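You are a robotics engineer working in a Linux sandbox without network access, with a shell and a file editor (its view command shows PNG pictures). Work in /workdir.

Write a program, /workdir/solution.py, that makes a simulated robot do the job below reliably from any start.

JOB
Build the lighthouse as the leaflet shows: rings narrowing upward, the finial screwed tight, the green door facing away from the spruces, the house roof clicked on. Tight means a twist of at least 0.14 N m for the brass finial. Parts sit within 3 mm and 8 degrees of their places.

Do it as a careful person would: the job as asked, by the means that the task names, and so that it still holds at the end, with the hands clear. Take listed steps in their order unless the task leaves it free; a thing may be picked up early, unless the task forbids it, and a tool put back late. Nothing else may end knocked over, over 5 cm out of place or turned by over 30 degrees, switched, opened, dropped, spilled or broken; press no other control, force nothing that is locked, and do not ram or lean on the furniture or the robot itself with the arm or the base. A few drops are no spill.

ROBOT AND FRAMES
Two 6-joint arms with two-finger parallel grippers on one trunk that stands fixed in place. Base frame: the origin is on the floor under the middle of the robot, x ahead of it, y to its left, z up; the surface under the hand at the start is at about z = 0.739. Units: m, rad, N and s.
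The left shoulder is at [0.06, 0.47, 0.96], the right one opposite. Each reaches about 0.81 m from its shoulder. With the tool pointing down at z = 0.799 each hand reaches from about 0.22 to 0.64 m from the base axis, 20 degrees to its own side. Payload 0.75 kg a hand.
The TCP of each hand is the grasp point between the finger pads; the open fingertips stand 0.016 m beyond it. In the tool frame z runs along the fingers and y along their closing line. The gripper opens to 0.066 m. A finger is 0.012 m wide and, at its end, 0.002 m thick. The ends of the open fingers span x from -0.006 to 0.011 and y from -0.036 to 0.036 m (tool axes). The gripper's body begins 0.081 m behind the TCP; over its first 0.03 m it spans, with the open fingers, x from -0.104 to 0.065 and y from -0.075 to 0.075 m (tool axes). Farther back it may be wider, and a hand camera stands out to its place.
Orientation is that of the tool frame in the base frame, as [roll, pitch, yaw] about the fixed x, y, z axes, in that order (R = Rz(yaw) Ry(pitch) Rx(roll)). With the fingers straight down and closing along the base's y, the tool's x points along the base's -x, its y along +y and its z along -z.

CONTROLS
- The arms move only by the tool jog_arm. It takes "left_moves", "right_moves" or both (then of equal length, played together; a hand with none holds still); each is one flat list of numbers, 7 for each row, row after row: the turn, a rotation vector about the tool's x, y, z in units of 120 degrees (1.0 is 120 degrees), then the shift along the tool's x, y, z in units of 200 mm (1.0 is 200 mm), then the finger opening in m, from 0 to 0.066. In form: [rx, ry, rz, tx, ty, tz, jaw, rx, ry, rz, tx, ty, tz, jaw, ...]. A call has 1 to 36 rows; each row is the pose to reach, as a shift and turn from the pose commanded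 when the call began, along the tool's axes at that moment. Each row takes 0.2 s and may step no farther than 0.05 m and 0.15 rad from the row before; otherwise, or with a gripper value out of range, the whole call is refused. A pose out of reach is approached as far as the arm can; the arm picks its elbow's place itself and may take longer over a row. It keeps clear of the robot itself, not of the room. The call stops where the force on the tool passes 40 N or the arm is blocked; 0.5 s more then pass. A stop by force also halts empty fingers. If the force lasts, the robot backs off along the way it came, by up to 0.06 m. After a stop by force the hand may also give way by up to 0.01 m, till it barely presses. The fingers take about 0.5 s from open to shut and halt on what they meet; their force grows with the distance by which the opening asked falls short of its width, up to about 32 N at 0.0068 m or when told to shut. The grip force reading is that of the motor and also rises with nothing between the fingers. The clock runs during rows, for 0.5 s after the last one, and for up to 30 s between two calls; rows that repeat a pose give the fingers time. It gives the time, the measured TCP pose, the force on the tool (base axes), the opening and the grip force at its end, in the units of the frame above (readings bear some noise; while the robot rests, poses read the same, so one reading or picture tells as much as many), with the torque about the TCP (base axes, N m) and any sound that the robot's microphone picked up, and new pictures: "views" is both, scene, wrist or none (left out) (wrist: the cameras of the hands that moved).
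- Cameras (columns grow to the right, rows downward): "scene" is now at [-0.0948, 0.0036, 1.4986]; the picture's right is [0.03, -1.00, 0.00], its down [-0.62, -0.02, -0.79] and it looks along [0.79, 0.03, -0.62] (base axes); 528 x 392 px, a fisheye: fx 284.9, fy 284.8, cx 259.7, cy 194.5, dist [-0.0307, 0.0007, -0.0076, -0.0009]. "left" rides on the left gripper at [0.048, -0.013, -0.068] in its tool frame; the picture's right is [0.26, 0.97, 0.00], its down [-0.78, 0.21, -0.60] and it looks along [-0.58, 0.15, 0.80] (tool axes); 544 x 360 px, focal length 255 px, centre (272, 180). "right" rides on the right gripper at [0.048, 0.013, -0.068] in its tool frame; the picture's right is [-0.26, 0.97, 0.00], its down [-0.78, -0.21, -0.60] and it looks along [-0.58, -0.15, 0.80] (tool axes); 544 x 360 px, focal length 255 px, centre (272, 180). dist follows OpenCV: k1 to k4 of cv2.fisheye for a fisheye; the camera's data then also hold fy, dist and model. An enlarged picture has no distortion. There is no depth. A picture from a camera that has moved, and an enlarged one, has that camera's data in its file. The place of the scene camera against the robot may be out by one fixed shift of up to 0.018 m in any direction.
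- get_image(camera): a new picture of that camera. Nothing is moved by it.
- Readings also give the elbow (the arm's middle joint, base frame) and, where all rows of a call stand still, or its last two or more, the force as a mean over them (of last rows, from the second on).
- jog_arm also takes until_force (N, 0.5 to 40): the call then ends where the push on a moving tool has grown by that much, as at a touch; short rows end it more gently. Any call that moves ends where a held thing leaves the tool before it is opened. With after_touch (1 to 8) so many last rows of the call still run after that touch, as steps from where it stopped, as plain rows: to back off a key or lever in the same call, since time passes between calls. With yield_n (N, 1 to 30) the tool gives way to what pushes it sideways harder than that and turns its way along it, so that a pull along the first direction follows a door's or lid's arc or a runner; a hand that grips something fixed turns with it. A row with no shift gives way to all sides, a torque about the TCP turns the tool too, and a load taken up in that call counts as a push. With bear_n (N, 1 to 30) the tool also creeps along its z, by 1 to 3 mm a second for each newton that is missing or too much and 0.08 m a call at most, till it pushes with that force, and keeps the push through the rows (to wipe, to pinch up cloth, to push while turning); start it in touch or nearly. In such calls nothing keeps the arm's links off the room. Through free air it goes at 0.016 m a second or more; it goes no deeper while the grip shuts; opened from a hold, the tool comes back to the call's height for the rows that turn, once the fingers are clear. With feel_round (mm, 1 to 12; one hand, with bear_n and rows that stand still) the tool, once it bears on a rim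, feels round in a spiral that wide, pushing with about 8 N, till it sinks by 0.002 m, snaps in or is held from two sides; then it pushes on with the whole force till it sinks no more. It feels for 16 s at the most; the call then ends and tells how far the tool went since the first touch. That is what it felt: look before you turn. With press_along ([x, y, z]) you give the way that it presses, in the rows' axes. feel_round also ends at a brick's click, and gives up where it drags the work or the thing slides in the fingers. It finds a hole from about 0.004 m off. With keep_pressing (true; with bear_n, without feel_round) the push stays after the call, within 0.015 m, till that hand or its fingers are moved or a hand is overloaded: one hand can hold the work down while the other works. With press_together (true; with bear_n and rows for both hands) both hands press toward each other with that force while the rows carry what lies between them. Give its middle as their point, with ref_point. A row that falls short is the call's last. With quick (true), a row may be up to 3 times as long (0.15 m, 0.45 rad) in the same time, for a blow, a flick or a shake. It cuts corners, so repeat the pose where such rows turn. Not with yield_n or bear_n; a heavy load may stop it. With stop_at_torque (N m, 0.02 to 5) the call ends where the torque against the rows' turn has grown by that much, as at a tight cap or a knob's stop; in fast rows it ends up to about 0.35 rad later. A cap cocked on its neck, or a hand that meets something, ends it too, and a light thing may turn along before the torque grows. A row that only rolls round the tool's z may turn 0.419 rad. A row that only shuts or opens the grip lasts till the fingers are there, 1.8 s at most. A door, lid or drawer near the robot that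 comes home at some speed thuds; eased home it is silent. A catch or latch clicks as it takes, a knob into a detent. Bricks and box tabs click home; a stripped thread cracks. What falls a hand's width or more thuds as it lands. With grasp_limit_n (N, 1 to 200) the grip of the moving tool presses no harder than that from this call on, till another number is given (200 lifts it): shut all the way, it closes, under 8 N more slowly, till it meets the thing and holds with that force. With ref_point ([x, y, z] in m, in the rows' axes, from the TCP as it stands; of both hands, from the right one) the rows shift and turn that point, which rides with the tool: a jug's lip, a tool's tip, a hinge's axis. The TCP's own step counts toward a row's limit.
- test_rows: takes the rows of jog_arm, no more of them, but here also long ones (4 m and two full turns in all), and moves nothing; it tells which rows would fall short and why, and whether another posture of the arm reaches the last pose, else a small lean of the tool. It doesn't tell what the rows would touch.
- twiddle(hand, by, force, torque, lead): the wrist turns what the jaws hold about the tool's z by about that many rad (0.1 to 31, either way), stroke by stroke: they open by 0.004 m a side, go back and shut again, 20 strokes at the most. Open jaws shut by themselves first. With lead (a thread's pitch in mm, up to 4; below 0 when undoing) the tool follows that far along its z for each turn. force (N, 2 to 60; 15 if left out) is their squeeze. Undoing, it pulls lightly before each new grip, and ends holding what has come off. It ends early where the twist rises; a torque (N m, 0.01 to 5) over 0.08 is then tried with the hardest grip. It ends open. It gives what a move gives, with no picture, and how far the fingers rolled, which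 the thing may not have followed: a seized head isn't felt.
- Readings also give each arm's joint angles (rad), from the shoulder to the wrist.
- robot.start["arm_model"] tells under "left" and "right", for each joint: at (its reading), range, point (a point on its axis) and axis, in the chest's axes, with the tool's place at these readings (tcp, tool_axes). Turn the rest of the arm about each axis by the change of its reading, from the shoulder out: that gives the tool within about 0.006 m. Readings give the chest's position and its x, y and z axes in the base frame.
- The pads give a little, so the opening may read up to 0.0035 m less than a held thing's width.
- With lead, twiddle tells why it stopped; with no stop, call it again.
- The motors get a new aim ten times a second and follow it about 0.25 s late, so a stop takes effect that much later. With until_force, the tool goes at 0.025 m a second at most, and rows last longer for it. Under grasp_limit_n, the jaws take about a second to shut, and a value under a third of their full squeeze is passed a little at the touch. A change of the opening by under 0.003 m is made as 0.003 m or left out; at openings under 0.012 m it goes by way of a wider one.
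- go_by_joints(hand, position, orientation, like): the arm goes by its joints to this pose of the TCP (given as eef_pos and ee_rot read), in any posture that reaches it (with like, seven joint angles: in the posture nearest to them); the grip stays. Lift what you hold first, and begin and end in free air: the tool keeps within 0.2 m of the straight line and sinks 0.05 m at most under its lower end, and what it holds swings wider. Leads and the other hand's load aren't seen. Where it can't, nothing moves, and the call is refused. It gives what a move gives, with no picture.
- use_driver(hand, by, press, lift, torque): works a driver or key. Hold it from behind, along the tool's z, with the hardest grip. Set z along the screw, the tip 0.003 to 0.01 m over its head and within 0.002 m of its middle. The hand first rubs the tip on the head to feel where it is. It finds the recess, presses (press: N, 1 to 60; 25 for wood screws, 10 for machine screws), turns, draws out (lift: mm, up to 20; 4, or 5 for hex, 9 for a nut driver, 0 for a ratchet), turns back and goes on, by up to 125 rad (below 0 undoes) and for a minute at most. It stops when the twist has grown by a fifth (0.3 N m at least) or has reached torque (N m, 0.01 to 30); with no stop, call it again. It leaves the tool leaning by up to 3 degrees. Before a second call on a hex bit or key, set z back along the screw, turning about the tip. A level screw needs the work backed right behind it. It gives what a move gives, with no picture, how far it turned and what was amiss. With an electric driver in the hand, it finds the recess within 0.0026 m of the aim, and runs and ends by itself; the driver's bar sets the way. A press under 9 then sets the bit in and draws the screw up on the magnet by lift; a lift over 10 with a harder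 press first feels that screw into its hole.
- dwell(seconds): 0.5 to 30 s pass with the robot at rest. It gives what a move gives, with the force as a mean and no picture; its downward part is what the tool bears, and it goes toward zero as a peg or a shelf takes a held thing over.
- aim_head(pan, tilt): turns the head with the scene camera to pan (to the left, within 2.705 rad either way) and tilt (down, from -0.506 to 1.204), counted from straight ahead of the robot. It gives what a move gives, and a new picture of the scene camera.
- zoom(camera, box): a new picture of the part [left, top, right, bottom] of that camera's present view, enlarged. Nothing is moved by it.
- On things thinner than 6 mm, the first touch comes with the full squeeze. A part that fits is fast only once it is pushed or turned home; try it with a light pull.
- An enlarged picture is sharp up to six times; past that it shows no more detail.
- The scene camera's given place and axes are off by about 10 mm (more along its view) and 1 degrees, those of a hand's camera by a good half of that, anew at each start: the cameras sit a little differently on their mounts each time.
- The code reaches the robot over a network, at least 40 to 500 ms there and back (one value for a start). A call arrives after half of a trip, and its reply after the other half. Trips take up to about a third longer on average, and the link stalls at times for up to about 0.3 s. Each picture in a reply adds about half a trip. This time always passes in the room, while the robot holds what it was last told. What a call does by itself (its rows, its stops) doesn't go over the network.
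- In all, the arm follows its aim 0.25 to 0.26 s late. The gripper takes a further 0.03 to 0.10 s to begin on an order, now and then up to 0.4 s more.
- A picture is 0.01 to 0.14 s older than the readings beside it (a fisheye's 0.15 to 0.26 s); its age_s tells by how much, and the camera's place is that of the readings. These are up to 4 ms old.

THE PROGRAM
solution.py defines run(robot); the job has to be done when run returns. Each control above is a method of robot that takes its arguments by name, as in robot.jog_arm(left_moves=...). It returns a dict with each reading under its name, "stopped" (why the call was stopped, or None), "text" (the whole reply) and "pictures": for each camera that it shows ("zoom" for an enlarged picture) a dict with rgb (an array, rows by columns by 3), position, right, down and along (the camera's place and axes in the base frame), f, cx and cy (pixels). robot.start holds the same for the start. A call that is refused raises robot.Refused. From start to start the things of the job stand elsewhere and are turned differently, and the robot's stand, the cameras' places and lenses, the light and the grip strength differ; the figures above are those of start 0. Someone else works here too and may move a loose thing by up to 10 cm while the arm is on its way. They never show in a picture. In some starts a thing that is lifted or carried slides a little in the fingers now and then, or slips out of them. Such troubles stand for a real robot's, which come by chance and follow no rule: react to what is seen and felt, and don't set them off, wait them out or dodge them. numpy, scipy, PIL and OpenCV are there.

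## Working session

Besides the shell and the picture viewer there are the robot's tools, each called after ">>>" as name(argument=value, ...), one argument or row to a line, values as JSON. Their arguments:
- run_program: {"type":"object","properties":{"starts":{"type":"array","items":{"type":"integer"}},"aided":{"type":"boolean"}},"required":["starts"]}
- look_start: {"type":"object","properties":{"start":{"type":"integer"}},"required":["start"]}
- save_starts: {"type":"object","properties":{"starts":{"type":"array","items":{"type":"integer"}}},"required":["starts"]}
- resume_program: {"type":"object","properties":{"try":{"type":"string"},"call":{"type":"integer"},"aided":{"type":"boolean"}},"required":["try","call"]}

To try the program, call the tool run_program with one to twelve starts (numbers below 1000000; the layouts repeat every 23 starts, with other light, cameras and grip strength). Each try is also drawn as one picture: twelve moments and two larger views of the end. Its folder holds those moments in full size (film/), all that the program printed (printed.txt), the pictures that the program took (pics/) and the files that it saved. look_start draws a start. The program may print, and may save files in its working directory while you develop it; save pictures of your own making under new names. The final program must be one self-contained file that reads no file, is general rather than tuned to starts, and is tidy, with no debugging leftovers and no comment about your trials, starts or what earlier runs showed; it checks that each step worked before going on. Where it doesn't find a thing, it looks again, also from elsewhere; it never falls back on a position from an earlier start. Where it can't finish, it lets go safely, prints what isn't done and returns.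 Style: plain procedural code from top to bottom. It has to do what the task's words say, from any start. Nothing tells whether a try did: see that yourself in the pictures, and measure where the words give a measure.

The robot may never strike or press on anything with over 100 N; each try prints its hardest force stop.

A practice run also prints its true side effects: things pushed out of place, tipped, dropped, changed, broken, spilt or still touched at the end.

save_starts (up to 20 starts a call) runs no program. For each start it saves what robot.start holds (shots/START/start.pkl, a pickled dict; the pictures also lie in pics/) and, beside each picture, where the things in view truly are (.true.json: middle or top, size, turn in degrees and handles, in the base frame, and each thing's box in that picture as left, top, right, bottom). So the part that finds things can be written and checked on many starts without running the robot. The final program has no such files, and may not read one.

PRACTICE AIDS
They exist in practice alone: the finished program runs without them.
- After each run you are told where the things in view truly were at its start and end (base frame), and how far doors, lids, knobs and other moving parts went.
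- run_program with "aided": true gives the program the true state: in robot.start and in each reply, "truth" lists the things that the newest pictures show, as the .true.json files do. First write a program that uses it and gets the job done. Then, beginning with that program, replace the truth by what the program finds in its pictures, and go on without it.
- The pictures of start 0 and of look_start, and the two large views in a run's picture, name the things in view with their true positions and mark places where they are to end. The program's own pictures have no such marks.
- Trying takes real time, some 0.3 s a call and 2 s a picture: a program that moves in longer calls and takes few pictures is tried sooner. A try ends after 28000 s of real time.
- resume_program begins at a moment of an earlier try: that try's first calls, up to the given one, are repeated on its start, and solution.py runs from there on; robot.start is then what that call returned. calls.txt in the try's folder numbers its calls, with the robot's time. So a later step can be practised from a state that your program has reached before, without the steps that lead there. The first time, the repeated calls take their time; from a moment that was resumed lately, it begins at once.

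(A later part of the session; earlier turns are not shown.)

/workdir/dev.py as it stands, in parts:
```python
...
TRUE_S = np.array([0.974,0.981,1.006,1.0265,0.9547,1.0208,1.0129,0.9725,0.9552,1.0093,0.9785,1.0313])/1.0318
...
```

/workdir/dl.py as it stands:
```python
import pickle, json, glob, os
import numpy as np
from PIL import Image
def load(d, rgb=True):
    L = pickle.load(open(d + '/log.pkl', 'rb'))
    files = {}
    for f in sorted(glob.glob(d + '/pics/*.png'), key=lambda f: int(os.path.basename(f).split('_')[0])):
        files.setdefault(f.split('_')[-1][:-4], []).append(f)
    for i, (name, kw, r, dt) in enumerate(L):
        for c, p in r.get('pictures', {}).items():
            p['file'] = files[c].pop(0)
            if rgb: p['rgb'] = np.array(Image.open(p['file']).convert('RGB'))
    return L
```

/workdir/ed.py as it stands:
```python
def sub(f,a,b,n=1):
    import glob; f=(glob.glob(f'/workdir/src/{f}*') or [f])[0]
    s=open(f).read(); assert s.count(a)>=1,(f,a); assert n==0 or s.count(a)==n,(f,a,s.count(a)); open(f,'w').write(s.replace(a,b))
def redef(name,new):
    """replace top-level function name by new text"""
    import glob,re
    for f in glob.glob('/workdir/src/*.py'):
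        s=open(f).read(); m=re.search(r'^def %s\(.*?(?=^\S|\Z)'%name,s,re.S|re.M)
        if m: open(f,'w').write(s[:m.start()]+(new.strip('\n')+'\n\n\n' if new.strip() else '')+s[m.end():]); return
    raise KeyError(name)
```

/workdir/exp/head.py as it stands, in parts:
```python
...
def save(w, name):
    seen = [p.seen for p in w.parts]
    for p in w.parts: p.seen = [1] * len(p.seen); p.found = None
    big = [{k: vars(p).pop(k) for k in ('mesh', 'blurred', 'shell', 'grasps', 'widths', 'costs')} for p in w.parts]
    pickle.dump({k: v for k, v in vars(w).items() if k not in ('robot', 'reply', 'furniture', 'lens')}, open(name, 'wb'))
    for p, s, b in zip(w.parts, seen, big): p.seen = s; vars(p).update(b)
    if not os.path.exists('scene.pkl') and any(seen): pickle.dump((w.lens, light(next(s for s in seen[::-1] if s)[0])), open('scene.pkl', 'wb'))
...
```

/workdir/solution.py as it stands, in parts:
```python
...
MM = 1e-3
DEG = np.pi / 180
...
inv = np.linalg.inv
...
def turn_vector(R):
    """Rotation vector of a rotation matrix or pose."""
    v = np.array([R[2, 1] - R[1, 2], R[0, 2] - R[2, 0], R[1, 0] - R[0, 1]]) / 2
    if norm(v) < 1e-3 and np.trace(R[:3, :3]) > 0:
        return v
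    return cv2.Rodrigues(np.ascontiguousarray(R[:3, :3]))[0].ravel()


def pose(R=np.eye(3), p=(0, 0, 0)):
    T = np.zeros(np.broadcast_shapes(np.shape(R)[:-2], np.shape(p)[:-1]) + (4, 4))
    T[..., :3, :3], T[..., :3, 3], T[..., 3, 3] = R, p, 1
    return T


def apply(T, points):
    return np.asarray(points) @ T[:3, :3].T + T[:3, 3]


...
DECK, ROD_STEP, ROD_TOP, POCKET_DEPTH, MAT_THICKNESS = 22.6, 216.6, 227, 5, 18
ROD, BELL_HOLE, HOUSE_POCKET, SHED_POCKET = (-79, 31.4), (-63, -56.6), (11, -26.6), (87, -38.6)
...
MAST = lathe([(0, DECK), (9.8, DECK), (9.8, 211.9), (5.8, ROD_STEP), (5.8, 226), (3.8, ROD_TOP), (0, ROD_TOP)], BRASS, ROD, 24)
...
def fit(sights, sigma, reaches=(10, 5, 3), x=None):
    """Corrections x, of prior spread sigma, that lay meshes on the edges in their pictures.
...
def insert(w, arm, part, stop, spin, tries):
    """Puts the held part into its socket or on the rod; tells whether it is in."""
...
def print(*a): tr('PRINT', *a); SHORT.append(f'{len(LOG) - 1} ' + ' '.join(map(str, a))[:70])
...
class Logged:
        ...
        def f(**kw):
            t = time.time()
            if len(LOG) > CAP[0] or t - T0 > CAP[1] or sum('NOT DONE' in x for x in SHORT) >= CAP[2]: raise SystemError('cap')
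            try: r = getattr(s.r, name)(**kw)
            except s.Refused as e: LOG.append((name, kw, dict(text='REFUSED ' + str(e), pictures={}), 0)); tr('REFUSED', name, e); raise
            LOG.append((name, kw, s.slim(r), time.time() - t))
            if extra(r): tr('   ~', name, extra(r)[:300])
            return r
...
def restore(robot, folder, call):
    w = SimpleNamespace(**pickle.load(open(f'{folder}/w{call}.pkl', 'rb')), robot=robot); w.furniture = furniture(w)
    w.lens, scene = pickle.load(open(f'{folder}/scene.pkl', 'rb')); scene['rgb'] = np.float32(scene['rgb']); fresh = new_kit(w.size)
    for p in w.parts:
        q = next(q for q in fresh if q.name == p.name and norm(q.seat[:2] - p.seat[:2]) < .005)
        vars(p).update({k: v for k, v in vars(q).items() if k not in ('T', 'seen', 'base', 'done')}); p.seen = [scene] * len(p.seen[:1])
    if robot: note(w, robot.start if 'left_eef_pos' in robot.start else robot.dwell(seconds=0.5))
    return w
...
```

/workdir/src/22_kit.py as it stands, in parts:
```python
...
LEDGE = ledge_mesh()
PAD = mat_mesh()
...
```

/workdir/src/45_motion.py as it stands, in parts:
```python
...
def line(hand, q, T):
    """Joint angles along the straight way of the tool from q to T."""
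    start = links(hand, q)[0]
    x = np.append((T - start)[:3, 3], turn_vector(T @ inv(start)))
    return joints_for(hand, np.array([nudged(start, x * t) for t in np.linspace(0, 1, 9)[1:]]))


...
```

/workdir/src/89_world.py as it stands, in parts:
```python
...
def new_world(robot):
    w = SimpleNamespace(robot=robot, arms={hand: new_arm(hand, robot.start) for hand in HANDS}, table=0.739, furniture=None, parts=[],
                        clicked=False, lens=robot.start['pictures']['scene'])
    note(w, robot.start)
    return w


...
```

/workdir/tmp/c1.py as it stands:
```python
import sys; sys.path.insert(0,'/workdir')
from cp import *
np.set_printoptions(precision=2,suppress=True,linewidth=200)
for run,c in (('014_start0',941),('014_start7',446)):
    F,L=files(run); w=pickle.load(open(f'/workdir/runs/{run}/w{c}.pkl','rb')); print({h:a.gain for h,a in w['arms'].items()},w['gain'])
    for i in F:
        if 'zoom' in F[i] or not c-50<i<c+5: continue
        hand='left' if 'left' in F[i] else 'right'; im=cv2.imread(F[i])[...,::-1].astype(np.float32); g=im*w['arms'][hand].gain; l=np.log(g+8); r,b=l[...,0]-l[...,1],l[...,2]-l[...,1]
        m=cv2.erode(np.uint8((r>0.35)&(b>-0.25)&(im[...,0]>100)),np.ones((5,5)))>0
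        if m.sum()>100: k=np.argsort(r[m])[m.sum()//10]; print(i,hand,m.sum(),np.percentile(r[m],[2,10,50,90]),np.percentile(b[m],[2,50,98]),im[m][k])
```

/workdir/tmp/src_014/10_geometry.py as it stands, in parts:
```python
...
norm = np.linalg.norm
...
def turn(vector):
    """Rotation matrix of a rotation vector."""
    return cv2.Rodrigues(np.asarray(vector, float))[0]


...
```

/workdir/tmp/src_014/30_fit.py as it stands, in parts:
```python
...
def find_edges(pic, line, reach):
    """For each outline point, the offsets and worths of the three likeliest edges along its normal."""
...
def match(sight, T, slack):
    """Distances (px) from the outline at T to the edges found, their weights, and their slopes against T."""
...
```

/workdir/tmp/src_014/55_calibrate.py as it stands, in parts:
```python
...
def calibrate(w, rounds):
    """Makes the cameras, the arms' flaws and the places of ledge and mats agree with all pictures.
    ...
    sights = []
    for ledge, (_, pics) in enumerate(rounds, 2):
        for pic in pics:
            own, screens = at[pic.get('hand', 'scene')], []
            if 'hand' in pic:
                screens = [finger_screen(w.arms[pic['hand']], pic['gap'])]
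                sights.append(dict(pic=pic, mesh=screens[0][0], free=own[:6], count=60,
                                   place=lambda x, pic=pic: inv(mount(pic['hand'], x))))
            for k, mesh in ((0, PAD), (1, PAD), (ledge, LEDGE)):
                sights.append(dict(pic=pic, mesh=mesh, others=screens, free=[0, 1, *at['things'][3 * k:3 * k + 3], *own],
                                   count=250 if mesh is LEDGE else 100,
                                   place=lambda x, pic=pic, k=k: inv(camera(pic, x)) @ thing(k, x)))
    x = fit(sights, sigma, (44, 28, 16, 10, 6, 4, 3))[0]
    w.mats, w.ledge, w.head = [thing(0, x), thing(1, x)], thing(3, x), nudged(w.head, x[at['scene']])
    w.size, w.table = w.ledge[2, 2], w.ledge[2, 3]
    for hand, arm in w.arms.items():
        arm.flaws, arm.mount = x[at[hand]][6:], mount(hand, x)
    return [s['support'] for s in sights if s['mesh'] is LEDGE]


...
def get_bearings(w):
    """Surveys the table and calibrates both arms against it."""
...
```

```bash
cd /workdir && ls runs | tail -20; ls runs/015_start6 | head -30; cat dev.py; cat > tmp/m2.py <<'E'
import sys,glob; sys.path.insert(0,'/workdir')
from solution import *
for d in sorted(glob.glob('/workdir/runs/01[45]_start*')):
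    calls=sorted(int(f.split('/w')[-1][:-4]) for f in glob.glob(d+'/w*.pkl'))
    if not calls: continue
    try: w=restore(None,d,calls[0])
    except Exception as e: builtins.print(d,e); continue
    pic=next(p.seen[0] for p in w.parts if p.seen)
    C=inv(pic['camera'])
    top=apply(w.ledge,np.array([*ROD,DECK])*MM)
    def place(x):
        S=np.eye(4); S[:3,2]+=x[:3]/0.2; 
        return C@pose(p=top)@S@pose(p=-top)@w.ledge
    s=dict(pic=pic,mesh=MAST,place=place,count=400)
    x,cov=fit([s],[1e-5,5e-3,5e-3],(10,6,4,3))
    builtins.print(d[-12:],x/MM,np.sqrt(np.diag(cov))/MM,s['support'], (w.head-pic['given'])[:3,3]/MM, turn_vector(w.head@inv(pic['given']))/DEG)
E
python3 tmp/m2.py
```

```text
004_start8
004_start9
005_start3
006_start3
006_start7
007_start0
007_start2
008_start0
008_start1
009_start1
010_start1
011_start1
012_start1
013_start1
014_start0
014_start7
015_start1
015_start11
015_start6
015_start8
calls.txt
film
film.png
ims.pkl
log.pkl
pics
printed.txt
scene.pkl
solution.py
trace.txt
w100.pkl
w122.pkl
w84.pkl
import glob, sys, time, pickle, json, os
from dl import *
for f in sorted(glob.glob('/workdir/src/*.py')): exec(compile(open(f).read(), f, 'exec'))
np.set_printoptions(linewidth=220, suppress=True, precision=2)
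TRUE_S = np.array([0.974,0.981,1.006,1.0265,0.9547,1.0208,1.0129,0.9725,0.9552,1.0093,0.9785,1.0313])/1.0318
def draw(sights, size=400, crop=True, text=''):
    pic = sights[0]['pic']; uv = np.concatenate([s['line']['uv'] for s in sights] + [np.zeros((0, 2))])
    h, w = pic['rgb'].shape[:2]
    if crop and len(uv): c = (uv.min(0) + uv.max(0)) / 2; half = (uv.max(0) - uv.min(0)).max() / 2 + 12
    else: c = np.array([w, h]) / 2; half = w / 2
    k = size / 2 / half
    A = np.array([[k, 0, size / 2 - k * c[0]], [0, k, size / 2 - k * c[1]]])
    im = cv2.warpAffine(np.clip(pic['rgb'], 0, 255).astype(np.uint8), A, (size, size), flags=cv2.INTER_CUBIC)
    for s in sights:
        for p, hh in zip(s['line']['uv'], s.get('hit', np.ones(9999))):
            q = A @ [*p, 1]; cv2.circle(im, (int(q[0] * 16), int(q[1] * 16)), 10, (0, 255, 255) if hh > 0.5 else (255, 0, 255), -1, cv2.LINE_AA, 4)
    cv2.putText(im, text, (3, 14), 0, 0.45, (255, 255, 0), 1, cv2.LINE_AA)
    return im
def sheet(ims, cols, out='tmp/a.png'):
    ims = list(ims) + [np.zeros_like(ims[0])] * (-len(ims) % cols)
    Image.fromarray(np.vstack([np.hstack(ims[i:i + cols]) for i in range(0, len(ims), cols)])).save(out)
def refine_shape(build, par, sights, fixed=(), sig=1.5, reaches=(6, 4, 3, 3)):
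    """sights carry T (camera from model, scaled) or place+sigma; refine par and every pose."""
    keys = [k for k in par if k not in fixed]; p0 = dict(par)
    for reach in reaches:
        cache = {}
        H = np.eye(len(keys)) / sig**2; g = np.array([p0[k] - par[k] for k in keys]) / sig**2
        for s in sights:
            arg = s.get('arg', ())
            if arg not in cache:
                mesh = build(par, *arg); cache[arg] = mesh, [(build({**par, k: par[k] + 0.01}, *arg)['V'] - mesh['V']) / 0.01 for k in keys]
            mesh, dV = cache[arg]; s['mesh'] = mesh
            if 'sigma' not in s: s['place'] = lambda x, T=s['T']: nudged(T, x); s['x'] = None
            sigma = np.array(s.get('sigma', [0.02] * 3 + [0.2] * 3))
            x, _ = fit([s], sigma, (reach, reach), s.get('x')); s['x'] = x; s['T'] = T = s['place'](x)
            if s['support'] < 0.2: continue
            gap, w, slope = match(s, T, reach * 0.4)
            a, b = mesh['edges'][s['line']['edge']].T; t = s['line']['t'][:, None]; pull = slope[:, [3, 7, 11]] @ T[:3, :3]
            Jp = np.stack([((d[a] * (1 - t) + d[b] * t) * pull).sum(1) for d in dV], 1); Jx = slope @ s['moves']
            A = Jx.T @ (Jx * w[:, None]) + np.diag(sigma ** -2); B = Jp.T @ (Jx * w[:, None])
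            H += Jp.T @ (Jp * w[:, None]) - B @ inv(A) @ B.T; g += Jp.T @ (gap * w) - B @ inv(A) @ (Jx.T @ (gap * w) - x / sigma ** 2)
        for k, d in zip(keys, np.linalg.solve(H, g)): par[k] = float(par[k] + d)
    print(' '.join(f'{k}={par[k]:.2f}' + (f'(±{e:.1f})' if e > 0.4 else '') for k, e in zip(keys, np.sqrt(np.diag(inv(H))))), '| support', np.percentile([s['support'] for s in sights], [0, 20, 50, 100]))
def save_par(name, par):
    d = json.load(open('par.json')) if os.path.exists('par.json') else {}
    d[name] = par; json.dump(d, open('par.json', 'w'))
def true_ledge(L, st):
    tr = [t for t in L[0][2]['truth'] if t['name'] == 'granite ledge'][0]
    return scaled(pose(turn(Z * tr['yaw'] * DEG), [*tr['centre'][:2], tr['foot_top_z'][0]]), TRUE_S[st])
def lock(pic, mesh, T0, reach, rolls=(0,), sig=(0.02, 0.1), others=()):
    best = None
    for roll in rolls:
        c = unit(apply(T0, mesh['V'].mean(0))); T = pose(turn(c * roll * DEG)) @ T0
        T = slide(pic, mesh, T, reach * T[2, 3] / pic['f'], 0, others)
        sg = dict(pic=pic, mesh=mesh, place=lambda x: nudged(T, x), others=others)
        x, _ = fit([sg], [sig[0]] * 3 + [sig[1]] * 3, (12, 8, 6, 4, 3)); sg['T'] = nudged(T, x)
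        if best is None or sg['support'] > best['support']: best = sg
    return best
s/014_start0 [ 0.  -0.9  0.6] [0.  0.1 0.4] 0.9855682480934738 [-6.6 -6.7  2.3] [-0.1  0.8 -0.1]
s/014_start7 [ 0.   0.4 -0.5] [0.  0.1 0.4] 0.9816398952107185 [ 14.    4.4 -14.5] [ 0.2 -0.4 -0.5]
s/015_start1 [ 0.  -0.8  0.4] [0.  0.1 0.4] 0.9794153177187501 [6.9 2.7 9.3] [-0.2  0.4  0.6]
/015_start11 [0.  2.1 2.5] [0.  0.1 0.4] 0.9824794826896294 [19.4  0.6 -6.7] [-0.  -0.8  0.6]
s/015_start6 [ 0.  -0.5  0.4] [0.  0.1 0.4] 0.9910210826863645 [  8.1 -12.8 -12.6] [-0.1  0.4  1.1]
s/015_start8 [0.  0.5 1. ] [0.  0.1 0.8] 0.9669969818620645 [-18.9  17.5  16.9] [ 0.4  0.6 -0.5]
```

```bash
cd /workdir && cat dl.py; cat tmp/c3.py | head -40; cat ims.py cp.py; cat runs/015_start11/trace.txt | head -40 | cut -c1-260
```

```text
import pickle, json, glob, os
import numpy as np
from PIL import Image
def load(d, rgb=True):
    L = pickle.load(open(d + '/log.pkl', 'rb'))
    files = {}
    for f in sorted(glob.glob(d + '/pics/*.png'), key=lambda f: int(os.path.basename(f).split('_')[0])):
        files.setdefault(f.split('_')[-1][:-4], []).append(f)
    for i, (name, kw, r, dt) in enumerate(L):
        for c, p in r.get('pictures', {}).items():
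            p['file'] = files[c].pop(0)
            if rgb: p['rgb'] = np.array(Image.open(p['file']).convert('RGB'))
    return L
src=open('tmp/c1.py').read().split("for d in D:")[0]; exec(src)
for name in ('e4_3','e4_7','e5_0','e5_2'):
    L=load('data/'+name,False)
    for h in ('right','left'):
        rows=[]; prev=None; T0=B['read_pose'](L[0][2],h)
        for n,kw,r,dt in L:
            if n=='jog_arm' and h+'_moves' in kw and 'out of reach' not in r['text']:
                q=B['ik'](h,B['read_pose'](r,h)); T,P,A=chain(h,q)
                F=np.array(r.get(h+'_mean force',r[h+'_contact_force'])); M=np.array(r[h+'_torque'])
                tq=np.array([A[j]@(np.cross(T[:3,3]-P[j],F)+M) for j in range(6)])
                if prev is not None: rows.append((q,kw['cmd'][h],q-prev,torque(h,q),tq))
                prev=q
        if len(rows)<12: continue
        q,C,dq,tau,tq=map(np.array,zip(*rows)); m=abs(dq)>0.03
        def lags(x): return q-np.array([B['ik'](h,nudged(T0,x[:6])@inv(T0)@c) for c in C])
        def res(x): return np.concatenate([(lags(x)-x[6:12]*np.sign(dq)-x[12:18]*tau)[m]/.003,x[:6]/.01,x[12:]/.01])
        r=least_squares(res,np.zeros(18),x_scale=.001); x=r.x; lag=lags(x); E=lag-x[6:12]*np.sign(dq)-x[12:18]*tau
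        print(name,h,'init',x[:6]*1e3,'toDOWN',turn_vector(B['DOWN']@T0[:3,:3].T)*1e3,'\n   half',x[6:12]*1e3,'sag',x[12:]*1e3,'sd',np.array([E[m[:,j],j].std() for j in range(6)])*1e3)
        print('   K',np.array([np.polyfit(lag[:,j],tq[:,j],1)[0] for j in range(6)]),'corr',np.array([np.corrcoef(lag[:,j],tq[:,j])[0,1] for j in range(6)]),'sd tq',tq.std(0))
import sys,pickle,cv2,numpy as np,glob
# ims.py RUN from to [filter] : overlays of fits between calls
I=pickle.load(open(glob.glob(f'/workdir/runs/*{sys.argv[1]}/ims.pkl')[-1],'rb')); a,b=int(sys.argv[2]),int(sys.argv[3])
ims=[cv2.imdecode(j,1)[...,::-1] for n,t,j in I if a<=n<=b and (len(sys.argv)<5 or any(f in t for f in sys.argv[4:]))][:48]; cols=min(8,len(ims))
ims+=[ims[0]*0]*(-len(ims)%cols); cv2.imwrite('/workdir/tmp/a.png',np.vstack([np.hstack(ims[i:i+cols]) for i in range(0,len(ims),cols)]))
import sys,glob,os,cv2,numpy as np,pickle
# cp.py RUN cols width call|a:b[h] ... : raw pictures of these calls (h: hand cameras only) -> tmp/a.png
def files(run):
    d=glob.glob(f'/workdir/runs/*{run}')[-1]; L=pickle.load(open(d+'/log.pkl','rb')); out={}; n=0
    fs={int(os.path.basename(f).split('_')[0]):f for f in glob.glob(d+'/pics/*.png')}; fs=[fs[k] for k in sorted(fs)]
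    calls=[i for i,l in enumerate(L) if l[2]['pictures']]; out=dict(list(zip(calls[::-1],fs[::-1]))[::-1])
    return out,L
if __name__=='__main__':
    F,L=files(sys.argv[1]); cols,W=int(sys.argv[2]),int(sys.argv[3]); sel=[]
    for a in sys.argv[4:]:
        if ':' in a: lo,hi=map(int,a.rstrip('h').split(':')); sel+=[i for i in F if lo<=i<=hi and not (a[-1]=='h' and 'zoom' in F[i])]
        else: sel.append(int(a))
    H=W*360//544; ims=[]
    for i in sel:
        im=cv2.imread(F[i]); k=min(W/im.shape[1],H/im.shape[0]); im=cv2.resize(im,(int(im.shape[1]*k),int(im.shape[0]*k)),interpolation=cv2.INTER_AREA); c=np.zeros((H,W,3),np.uint8); c[:im.shape[0],:im.shape[1]]=im[:H,:W]
        cv2.putText(c,f'{i} '+os.path.basename(F[i])[:-4],(3,14),0,.45,(0,255,255),1); ims.append(c)
    ims+=[ims[0]*0]*(-len(ims)%cols); cv2.imwrite('/workdir/tmp/a.png',np.vstack([np.hstack(ims[i:i+cols]) for i in range(0,len(ims),cols)]))
74 calibrated [0.79, 0.78, 0.85, 0.81, 0.83, 0.88, 0.79, 0.89, 0.69, 0.66, 0.75, 0.78, 0.0, 0.8, 0.79, 0.84, 0.8, 0.85, 0.83, 0.78, 0.73, 0.82, 0.72, 0.67, 0.72, 0.61] 0.9968901721234164 0.7457830367582213 [  5.6  -3.9  -5.3   3.2  14.2 -92.3  -0.1   0.8   1.5
85 found bell post [ 594.3 -425.   752.3] tilt 0 0.96
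85 found spruce [ 598.5 -359.9  751.5] tilt 0 0.86
85 found spruce [ 447.7 -195.6  751.9] tilt 69 0.89
85 found spruce [ 512.3 -198.1  752.6] tilt 71 0.87
85 found shed [ 550.6 -498.4  757.6] tilt 85 0.84
85 found house [ 464.1 -297.3  764. ] tilt 0 0.92
85 found roof [ 523.5 -330.   764.3] tilt 0 0.88
85 found chimney [ 355.6 -373.3  745.7] tilt 0 0.91
85 found plinth [408.5 180.  763.3] tilt 0 0.90
85 found large red ring [529.7 262.9 763.2] tilt 0 0.96
85 found large white ring [414.8 360.9 763.4] tilt 0 0.98
85 found medium red ring [603.2 234.5 763.1] tilt 0 0.97
85 found medium white ring [409.8 271.  763.8] tilt 0 0.97
85 found small red ring [669.3 338.9 758.2] tilt 37 0.92
85 found small white ring [580.  112.7 745.5] tilt 0 0.92
85 found gallery [534.  346.4 763.7] tilt 0 0.80
85 found lens [ 318.7 -362.1  746.1] tilt 0 0.93
85 found window [ 342.  -247.1  745.3] tilt 0 0.82
85 found dome [508.2 151.  763.1] tilt 0 0.97
85 found finial [ 382.7 -419.9  764.4] tilt 0 0.76
85 ===== finial 182s
85 plan finial 1.6  g0.3r-23>-23G0
87 inspect [-1.4  0.1  1.2] [ 0.   0.  -2.1] 0.85 tilt 0
87 plan finial 1.4  g0.5r-15>-15G0
89 inspect [0.8 3.8 0.6] [-0.  -0.   4.7] 0.81 tilt 0
89 plan finial 1.3  g0.5r-15>-15G0
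96 grip 0.0 () gap 20.0 off [-0.3  0.5  0.4] F [ 0.8 -0.3  2.6]
97   on 15.0 [ 379.8 -415.3  798.2] lag -2.0 F [-0.4 -0.4 -3.3]
98   on 25.0 [ 378.3 -415.4  823.2] lag -1.9 F [-0.8 -0.7 -3.7]
100 inhand [3.7 0.3 0.4] [-0.2 -1.5  0. ] 0.85
100 seat [ 0.3 -0.4  0. ] [0.1 0.  0.2] [(106, 0.99), (330, 0.85)]
102 inhand [ 0.1  0.1 -0.5] [-0.3 -0.2  0.1] 0.79
102 seat [-0.1 -0.5 -0.1] [ 0.1 -0.   0.2] [(105, 0.98), (351, 0.83)]
102 PRINT saved
105   appr [-0.  -0.3  2.7] aim [0. 0.] rot [-0.2  0.1  0. ] F [ 1.7  2.5 -0.6]
106   on -2.9 [-0.1 -0.3  2.7] lag 3.1 F [5.3 5.  2.7]
107 height [-0.6  3.7 11.4] [ 6.6  3.5 23.9] 0.49
108   on 0.0 [ 0.1 -1.8  0.5] lag 0.9 F [ 3.6  3.2 -0.3]
109   on -2.9 [-0.4 -0.8 -0.4] lag 2.9 F [3.6 4.  0.5]
```

```bash
cd /workdir && cat > rp.py <<'E'
from dev import *
cv2.setNumThreads(1)
class Replay:
    class Refused(Exception): pass
    def __init__(s, d):
        s.L = load(d, False); s.k = 0; s.start = s.get()
    def get(s):
        r = s.L[s.k][2]
        for p in r['pictures'].values(): p['rgb'] = np.array(Image.open(p['file']).convert('RGB'))
        return r
    def __getattr__(s, name):
        def f(**kw):
            if name == 'jog_arm' and s.L[s.k + 1][0] != name: return s.last
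            s.k += 1
            while s.L[s.k][0] != name: s.k += 1
            while name == 'jog_arm' and s.L[s.k + 1][0] == name: s.k += 1
            r = s.get()
            if 'left_eef_pos' in r: s.last = r
            return r
        return f
E
cat > tmp/m3.py <<'E'
import sys; sys.path.insert(0,'/workdir')
from rp import *
import dev
d=glob.glob('/workdir/runs/*'+sys.argv[1])[-1]
def stop(w,rounds): 
    r=w.robot; w.robot=None; pickle.dump((w,rounds),open(f'/workdir/tmp/cal_{sys.argv[1]}.pkl','wb')); sys.exit()
dev.calibrate=stop
w=new_world(Replay(d)); get_bearings(w)
E
cat par.sh; time ./par.sh tmp/m3.py 014_start0 014_start7 015_start1 015_start11 015_start6 015_start8; ls -la tmp/cal_*
```

```text
#!/bin/bash
# par.sh script args... : run script on each arg, two at a time
export OMP_NUM_THREADS=1 OPENBLAS_NUM_THREADS=1
s=$1; shift; printf '%s\n' "$@" | xargs -P2 -n1 python3 $s
-rw-r--r-- 1 agent agent 86367561 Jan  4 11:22 tmp/cal_014_start0.pkl
-rw-r--r-- 1 agent agent 86372955 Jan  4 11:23 tmp/cal_014_start7.pkl
-rw-r--r-- 1 agent agent 86366020 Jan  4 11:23 tmp/cal_015_start1.pkl
-rw-r--r-- 1 agent agent 86371903 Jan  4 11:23 tmp/cal_015_start11.pkl
-rw-r--r-- 1 agent agent 86382552 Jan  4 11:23 tmp/cal_015_start6.pkl
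-rw-r--r-- 1 agent agent 86367694 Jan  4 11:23 tmp/cal_015_start8.pkl
real	0m38.940s
user	1m4.103s
sys	0m2.585s
```

```bash
cd /workdir && python3 - <<'E'
from ed import *
sub('55_',"""            for k, mesh in ((0, PAD), (1, PAD), (ledge, LEDGE)):""","""            for k, mesh in ((0, PAD), (1, PAD), (ledge, LEDGE), (ledge, MAST)):""")
E
cat > tmp/m4.py <<'E'
import sys; sys.path.insert(0,'/workdir')
from rp import *
import dev,copy
w,rounds=pickle.load(open(f'/workdir/tmp/cal_{sys.argv[1]}.pkl','rb'))
src=open('/workdir/src/55_calibrate.py').read()
out=''
for name,s in (('old',src.replace(', (ledge, MAST)','')),('new',src)):
    s=s.replace("return [s['support'] for s in sights if s['mesh'] is LEDGE]","return sights,x")
    exec(s,vars(dev)); u=copy.deepcopy(w); S,x=dev.calibrate(u,rounds)
    res=[]
    for sg in S:
        if sg['mesh'] is dev.LEDGE:
            T=sg['place'](x); foot=np.array([*ROD,DECK])*MM
            def place(y):
                M=np.eye(4); M[:3,2]+=y[:3]/0.2
                return T@pose(p=foot)@M@pose(p=-foot)
            t=dict(pic=sg['pic'],mesh=MAST,place=place,count=300,others=sg['others']); y,cov=fit([t],[4e-3]*3,(10,6,4,3))
            res.append(norm(y)/MM if t['support']>.6 else np.nan)
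    out+=f'{sys.argv[1]} {name} {np.array(res).round(1)} size {u.size:.4f} {TRUE_S[int(sys.argv[1].split("start")[1])]:.4f} sup {[round(float(s["support"]),2) for s in S if "hand" not in s["pic"]]}\n     head {(u.head-w.head)[:3,3]/MM} {turn_vector(u.head@inv(w.head))/DEG} tilt {u.arms["left"].flaws[10:]*1e3} {u.arms["right"].flaws[10:]*1e3}\n'
print(out)
E
time ./par.sh tmp/m4.py 014_start0 014_start7 015_start1 015_start11 015_start6 015_start8
```

```text
014_start0 old [ nan  3.1  4.1  5.   3.   4.5  4.6  6.   3.8  nan  nan  2.9  nan  nan  2.4 13.4 10.9  6.6  7.4 12.2  6.3  2.3  nan  nan  1.8  nan] size 0.9457 0.9440 sup [0.62, 0.83, 0.91, 0.62, 0.83, 0.91]
     head [-6.61 -6.74  2.33] [-0.11  0.78 -0.08] tilt [0.24 6.06 9.93] [-0.27 -0.1  -1.57]
014_start0 new [ nan  2.9  4.1  5.   3.3  5.   4.6  7.7  3.2  nan  nan  2.6  nan  nan  3.1 13.3 11.2  6.2  7.3 12.1  6.4  2.2  nan  nan  2.3  nan] size 0.9452 0.9440 sup [0.61, 0.8, 0.93, 0.97, 0.61, 0.8, 0.92, 0.97]
     head [-6.74 -5.21  0.91] [-0.19  0.74 -0.13] tilt [0.22 4.29 9.42] [-0.21 -0.19 -0.82]

014_start7 old [ 5.9  8.2 11.5 12.4  4.6  8.6 10.4  6.8 10.5  nan  nan  3.6  nan  5.6  3.4  3.2  1.5  4.  10.4  5.2  2.1  2.9  nan  nan  1.8  nan] size 0.9424 0.9425 sup [0.62, 0.8, 0.89, 0.62, 0.8, 0.91]
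     head [ 14.     4.41 -14.48] [ 0.16 -0.4  -0.52] tilt [-0.46 -6.71  5.46] [0.73 0.54 5.39]
014_start7 new [ 6.4  8.2 11.4 11.8  4.6  8.5 10.5  6.8  9.3  nan  nan  2.9  nan  5.6  2.5  3.1  1.6  3.9 10.7  5.1  2.1  2.3  nan  nan  3.2  nan] size 0.9426 0.9425 sup [0.61, 0.77, 0.92, 0.97, 0.61, 0.77, 0.91, 0.98]
     head [ 14.9    2.35 -12.96] [ 0.26 -0.33 -0.49] tilt [-0.29 -6.69  4.39] [0.53 0.41 5.25]

015_start1 old [ nan  4.7 10.4  8.5  4.   2.   7.1  3.4 10.2  nan  3.7  7.8  nan  nan 10.   3.3  3.9  8.2 10.7  1.3  6.7  5.4  nan  0.7  9.3  nan] size 0.9511 0.9508 sup [0.64, 0.79, 0.88, 0.64, 0.79, 0.88]
     head [6.88 2.68 9.35] [-0.2   0.39  0.64] tilt [-0.22 11.19 13.74] [0.15 7.29 1.82]
015_start1 new [ nan  4.9 10.7  8.8  3.1  2.1  7.   3.3 10.2  nan  3.3  7.6  nan  nan  9.2  3.4  4.2  4.1 10.3  1.3  6.5  5.2  nan  0.8  9.2  nan] size 0.9518 0.9508 sup [0.62, 0.79, 0.88, 0.96, 0.62, 0.79, 0.89, 0.96]
     head [7.49 4.34 9.68] [-0.28  0.4   0.62] tilt [-0.03 10.64 14.75] [-0.03  7.85  0.07]

015_start11 old [nan 6.6 1.2 2.5 2.5 4.3 0.6 5.8 1.9 nan nan 1.8 nan nan 4.3 2.6 1.9 7.5 1.2 2.4 2.7 1.7 nan 7.7 8.3 nan] size 0.9969 0.9995 sup [0.68, 0.66, 0.79, 0.68, 0.66, 0.8]
     head [19.43  0.62 -6.68] [-0.01 -0.79  0.57] tilt [-0.63 -3.55  8.09] [0.56 1.56 0.69]
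015_start11 new [nan 6.2 1.1 2.4 2.6 4.3 0.4 5.8 1.7 nan nan 1.9 nan nan 4.3 2.4 1.9 6.6 1.4 2.5 2.5 1.9 nan 7.3 6.8 nan] size 0.9970 0.9995 sup [0.66, 0.55, 0.82, 0.93, 0.66, 0.55, 0.84, 0.92]
     head [19.75 -4.11 -5.74] [ 0.22 -0.73  0.69] tilt [-0.35 -3.45  7.81] [0.26 2.14 0.97]

015_start6 old [ nan  3.1  6.9  3.7  5.3  4.2 12.2  4.7  6.2  nan  nan  nan  nan  nan  5.5  6.2  7.2  4.2  5.8  1.3  4.8  3.3  3.   nan  6.3  5.2] size 0.9820 0.9817 sup [0.78, 0.8, 0.92, 0.78, 0.8, 0.91]
     head [  8.11 -12.79 -12.6 ] [-0.12  0.4   1.08] tilt [-0.02 -0.67  7.36] [ 0.   -1.43  2.95]
015_start6 new [nan 3.1 6.9 8.9 5.3 4.2 8.3 4.6 6.1 nan nan nan nan nan 5.5 5.7 7.4 4.3 5.6 1.6 4.7 3.3 2.9 nan 6.4 3.4] size 0.9820 0.9817 sup [0.78, 0.79, 0.92, 0.99, 0.78, 0.79, 0.91, 0.99]
     head [  8.02 -12.27 -12.68] [-0.14  0.4   1.08] tilt [ 0.11 -0.95  7.96] [-0.13 -1.57  2.48]

015_start8 old [nan 2.1 4.3 6.5 5.1 5.2 3.5 3.7 5.5 3.1 6.7 nan 0.9 nan 9.8 5.7 4.8 7.1 5.1 7.7 4.7 2.9 nan nan 5.6 nan] size 0.9276 0.9258 sup [0.87, 0.84, 0.9, 0.87, 0.84, 0.91]
     head [-18.86  17.51  16.89] [ 0.41  0.56 -0.51] tilt [-1.3   8.47 18.4 ] [ 0.96 -3.26  1.25]
015_start8 new [nan 2.1 2.2 6.4 5.  5.1 3.8 3.3 5.3 3.1 7.  nan 1.1 nan 8.7 5.7 4.7 6.2 5.2 7.9 4.8 2.9 nan nan 4.4 nan] size 0.9275 0.9258 sup [0.87, 0.83, 0.9, 0.96, 0.87, 0.83, 0.9, 0.96]
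     head [-18.82  16.92  16.64] [ 0.45  0.55 -0.54] tilt [-1.27  8.65 18.06] [ 0.94 -3.04  1.47]

real	0m36.882s
user	1m9.215s
sys	0m2.942s
```

```bash
cd /workdir && cat > tmp/m5.py <<'E'
import sys; sys.path.insert(0,'/workdir')
from rp import *
import dev,copy
w,rounds=pickle.load(open(f'/workdir/tmp/cal_{sys.argv[1]}.pkl','rb'))
s=open('/workdir/src/55_calibrate.py').read().replace("return [s['support'] for s in sights if s['mesh'] is LEDGE]","return sights,x")
exec(s,vars(dev)); S,x=dev.calibrate(w,rounds)
S=S[:4]; pic=S[0]['pic']; im=np.clip(pic['rgb'],0,255).astype(np.uint8).copy()
for sg in S:
    sg['offset'],sg['worth']=find_edges(pic,sg['line'],6)
    gap,wt,_=match(sg,sg['place'](x),3)
    for p,n,g,h in zip(sg['line']['uv'],sg['line']['normal'],gap,sg['hit']):
        if h>.5: cv2.line(im,tuple(np.int32(p)),tuple(np.int32(p+n*g*20)),(255,0,255),1,cv2.LINE_AA)
Image.fromarray(im[:,200:2300]).resize((1575,675)).save('tmp/a.png')
E
python3 tmp/m5.py 015_start11
```

```text
(no output)
```

View /workdir/tmp/a.png

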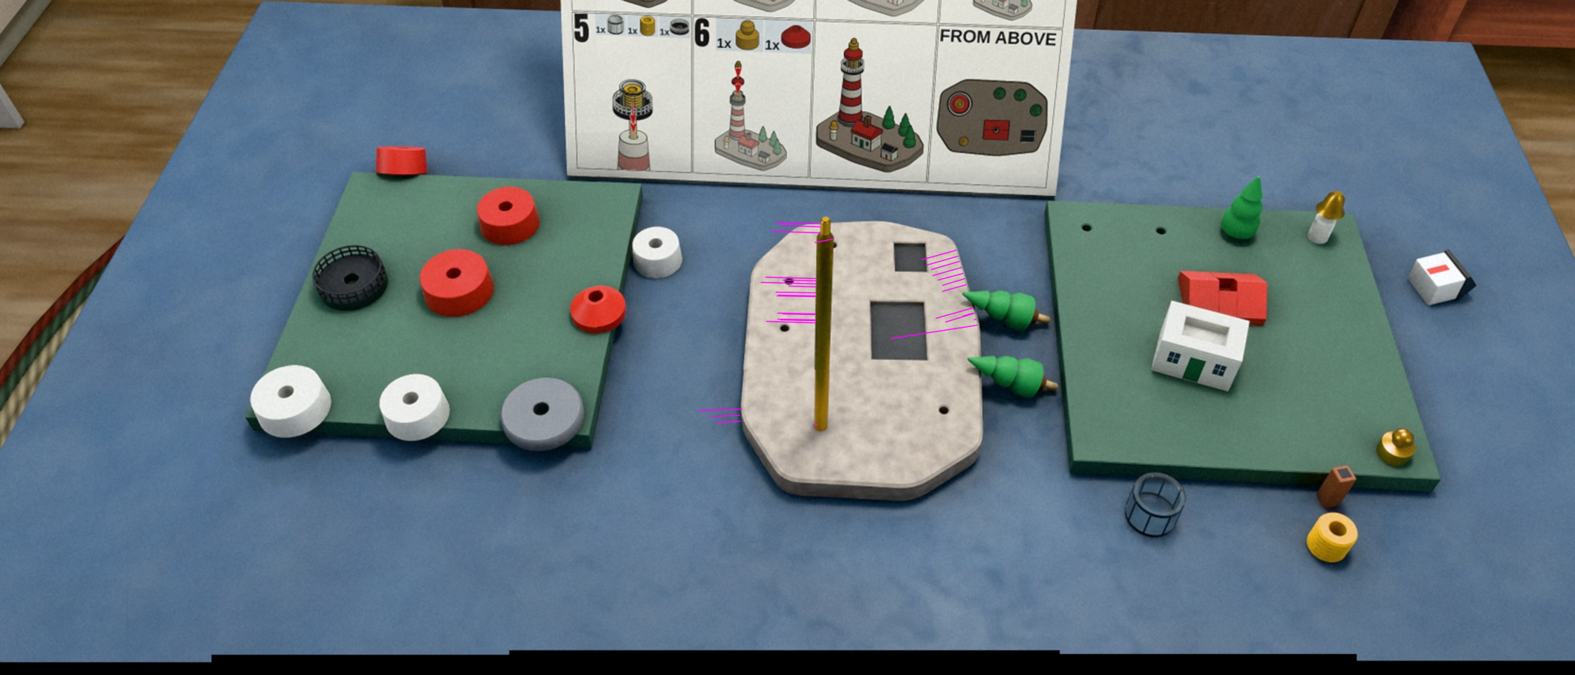

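```bash
cd /workdir && cat > tmp/m5.py <<'E'
import sys; sys.path.insert(0,'/workdir')
from rp import *
import dev,copy
w,rounds=pickle.load(open(f'/workdir/tmp/cal_{sys.argv[1]}.pkl','rb'))
s=open('/workdir/src/55_calibrate.py').read().replace("return [s['support'] for s in sights if s['mesh'] is LEDGE]","return sights,x")
exec(s,vars(dev)); S,x=dev.calibrate(w,rounds)
S=S[:4]; pic=S[0]['pic']; out=sys.argv[1]+'\n'
def rms(S,x):
    o=[]
    for sg in S:
        sg['offset'],sg['worth']=find_edges(pic,sg['line'],6)
        gap,wt,_=match(sg,sg['place'](x),3); o.append(np.median(abs(gap[sg['hit']>.5])))
    return np.array(o)
out+=f'  joint {rms(S,x)}\n'
for name,sg in (('rigid',[1e-7]*5),('f',[.02]+[1e-7]*4),('f+aspect',[.02]*3+[1e-7]*2),('all',[.02]*5)):
    def A(y): M=np.eye(4); M[0,0]+=y[6]+y[7]; M[1,1]+=y[6]-y[7]; M[0,1]=M[1,0]=y[8]; M[:2,2]=y[9:11]; return M@pose(turn(y[3:6]),y[:3])
    N=[dict(pic=pic,mesh=t['mesh'],place=lambda y,T=t['place'](x):A(y)@T) for t in S]
    y,cov=fit(N,[.02]*6+sg,(10,6,4,3,3)); out+=f'  {name} {rms(N,y)} {y*1e3} {[round(float(t["support"]),2) for t in N]}\n'
print(out)
E
./par.sh tmp/m5.py 014_start0 014_start7 015_start1 015_start11 015_start6 015_start8
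```

```text
014_start7
  joint [4.41 3.86 3.21 3.36]
  rigid [0.38 0.52 0.35 0.27] [-2.71 -3.61 19.35  5.67  1.95  9.49 -0.    0.    0.    0.    0.  ] [0.64, 0.85, 0.95, 0.99]
  f [0.34 0.5  0.39 0.26] [-2.46 -3.05 11.72  6.37  1.7   9.51 -8.4   0.    0.    0.    0.  ] [0.64, 0.85, 0.95, 0.99]
  f+aspect [0.34 0.58 0.38 0.22] [ -1.17   4.5    3.02  14.91   0.37   9.53 -21.55   3.83   0.06   0.     0.  ] [0.64, 0.85, 0.95, 0.99]
  all [0.17 0.42 0.33 0.18] [-5.97 -2.33 16.4   3.97 -3.31  9.44 -3.79  1.02  0.09  9.28 -3.09] [0.64, 0.85, 0.95, 0.99]

014_start0
  joint [ nan  nan 2.05 1.89]
  rigid [ nan 0.32 0.8  0.7 ] [ -7.92 -10.9   -9.39 -21.37  11.99  -0.81  -0.     0.     0.     0.    -0.  ] [0.04, 0.35, 0.32, 0.22]
  f [ nan 0.35 0.91 0.74] [ -9.41  -6.19 -27.79 -16.03  13.5    2.29 -20.26  -0.     0.    -0.    -0.  ] [0.04, 0.36, 0.32, 0.22]
  f+aspect [0.32 2.78 1.28 0.58] [-25.56  40.39  19.44  33.29  31.38  10.46   7.26   4.27  -4.31   0.     0.  ] [0.36, 0.24, 0.35, 0.23]
  all [0.22 2.22 1.32 2.06] [-31.67  32.36  19.37  34.52  15.35   7.1   13.98  -4.45  -6.3   23.41  10.4 ] [0.37, 0.19, 0.36, 0.29]

015_start1
  joint [3.44 3.01 1.98 1.31]
  rigid [0.73 0.58 0.36 0.56] [ -4.52 -11.92  -3.    -6.94  -2.63 -11.55  -0.    -0.    -0.    -0.     0.  ] [0.68, 0.83, 0.93, 0.99]
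  f [0.79 0.47 0.39 0.55] [ -4.71 -11.05 -11.45  -5.97  -2.43 -11.55  -8.93   0.    -0.    -0.     0.  ] [0.68, 0.83, 0.93, 0.99]
  f+aspect [0.85 0.61 0.72 3.47] [ -3.8   -4.12 -36.75   1.58  -3.25  -6.1  -38.43   2.37  -5.12  -0.    -0.  ] [0.67, 0.83, 0.89, 0.81]
  all [0.45 0.27 0.24 0.12] [  1.47  -7.39   0.72  -8.82   1.43 -11.06   1.82   1.85  -0.26 -10.69  -6.73] [0.69, 0.83, 0.93, 0.99]

015_start11
  joint [ nan  nan 2.05 2.56]
  rigid [0.3  1.05 0.95 0.71] [  4.23   1.46   1.88   7.32 -11.64  -1.77   0.    -0.     0.     0.     0.  ] [0.39, 0.45, 0.37, 0.83]
  f [0.25 1.1  0.95 0.6 ] [  5.06  -6.44  31.04  -2.56 -12.59  -3.4   32.9    0.     0.     0.    -0.  ] [0.39, 0.44, 0.38, 0.83]
  f+aspect [0.47 0.63 0.54 0.48] [ 2.63 -2.16 15.63  3.48 -9.37 -1.69 12.77  1.65  6.97  0.   -0.  ] [0.4, 0.42, 0.38, 0.84]
  all [0.53 0.33 0.6  0.49] [  1.41  -1.53  18.73  -4.24 -24.6   -9.17  17.68   2.07  -1.13  16.68  -7.76] [0.38, 0.46, 0.39, 0.84]

015_start6
  joint [ nan 3.29 4.08 4.14]
  rigid [0.23 0.22 0.24 0.17] [ 12.15   1.88  14.84  -6.74  -9.55 -16.3   -0.     0.    -0.    -0.     0.  ] [0.8, 0.81, 0.96, 0.99]
  f [0.25 0.19 0.26 0.15] [ 11.85   2.56   9.13  -5.94  -9.25 -16.31  -6.31   0.    -0.    -0.     0.  ] [0.8, 0.81, 0.96, 1.0]
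  f+aspect [0.25 0.21 0.24 0.12] [ 11.67   2.76  10.24  -5.71  -9.12 -15.9   -5.3    0.22  -0.43  -0.     0.  ] [0.8, 0.81, 0.96, 1.0]
  all [0.1  0.21 0.19 0.1 ] [ 13.99   0.94  15.17  -4.43  -7.14 -16.03   0.38  -0.22  -0.15  -4.66   3.35] [0.8, 0.81, 0.96, 1.0]

015_start8
  joint [ nan  nan 5.12 0.31]
  rigid [1.62 1.32 0.76 0.56] [-2.34  3.84 -6.29  4.85 -3.58  0.82  0.   -0.    0.   -0.   -0.  ] [0.11, 0.04, 0.27, 0.32]
  f [1.57 2.26 0.84 0.6 ] [-3.34  4.8  -7.48  5.93 -2.34  0.42 -3.02 -0.    0.   -0.   -0.  ] [0.11, 0.04, 0.27, 0.32]
  f+aspect [2.59 0.2  0.88 0.35] [ 10.69  24.36   8.36  26.17 -14.4   -2.6    4.5   -0.58   6.87  -0.    -0.  ] [0.09, 0.24, 0.27, 0.32]
  all [1.24 1.58 0.82 0.28] [ 15.31   2.75  -5.34   1.88  13.12  -0.9   -2.33  -5.67   4.88 -32.9   -1.99] [0.09, 0.04, 0.26, 0.32]
numpy/_core/fromnumeric.py:3860: RuntimeWarning: Mean of empty slice.
  return _methods._mean(a, axis=axis, dtype=dtype,
numpy/_core/_methods.py:144: RuntimeWarning: invalid value encountered in scalar divide
  ret = ret.dtype.type(ret / rcount)
numpy/_core/fromnumeric.py:3860: RuntimeWarning: Mean of empty slice.
  return _methods._mean(a, axis=axis, dtype=dtype,
numpy/_core/_methods.py:144: RuntimeWarning: invalid value encountered in scalar divide
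  ret = ret.dtype.type(ret / rcount)
numpy/_core/fromnumeric.py:3860: RuntimeWarning: Mean of empty slice.
  return _methods._mean(a, axis=axis, dtype=dtype,
numpy/_core/_methods.py:144: RuntimeWarning: invalid value encountered in scalar divide
  ret = ret.dtype.type(ret / rcount)
numpy/_core/fromnumeric.py:3860: RuntimeWarning: Mean of empty slice.
  return _methods._mean(a, axis=axis, dtype=dtype,
numpy/_core/_methods.py:144: RuntimeWarning: invalid value encountered in scalar divide
  ret = ret.dtype.type(ret / rcount)
```

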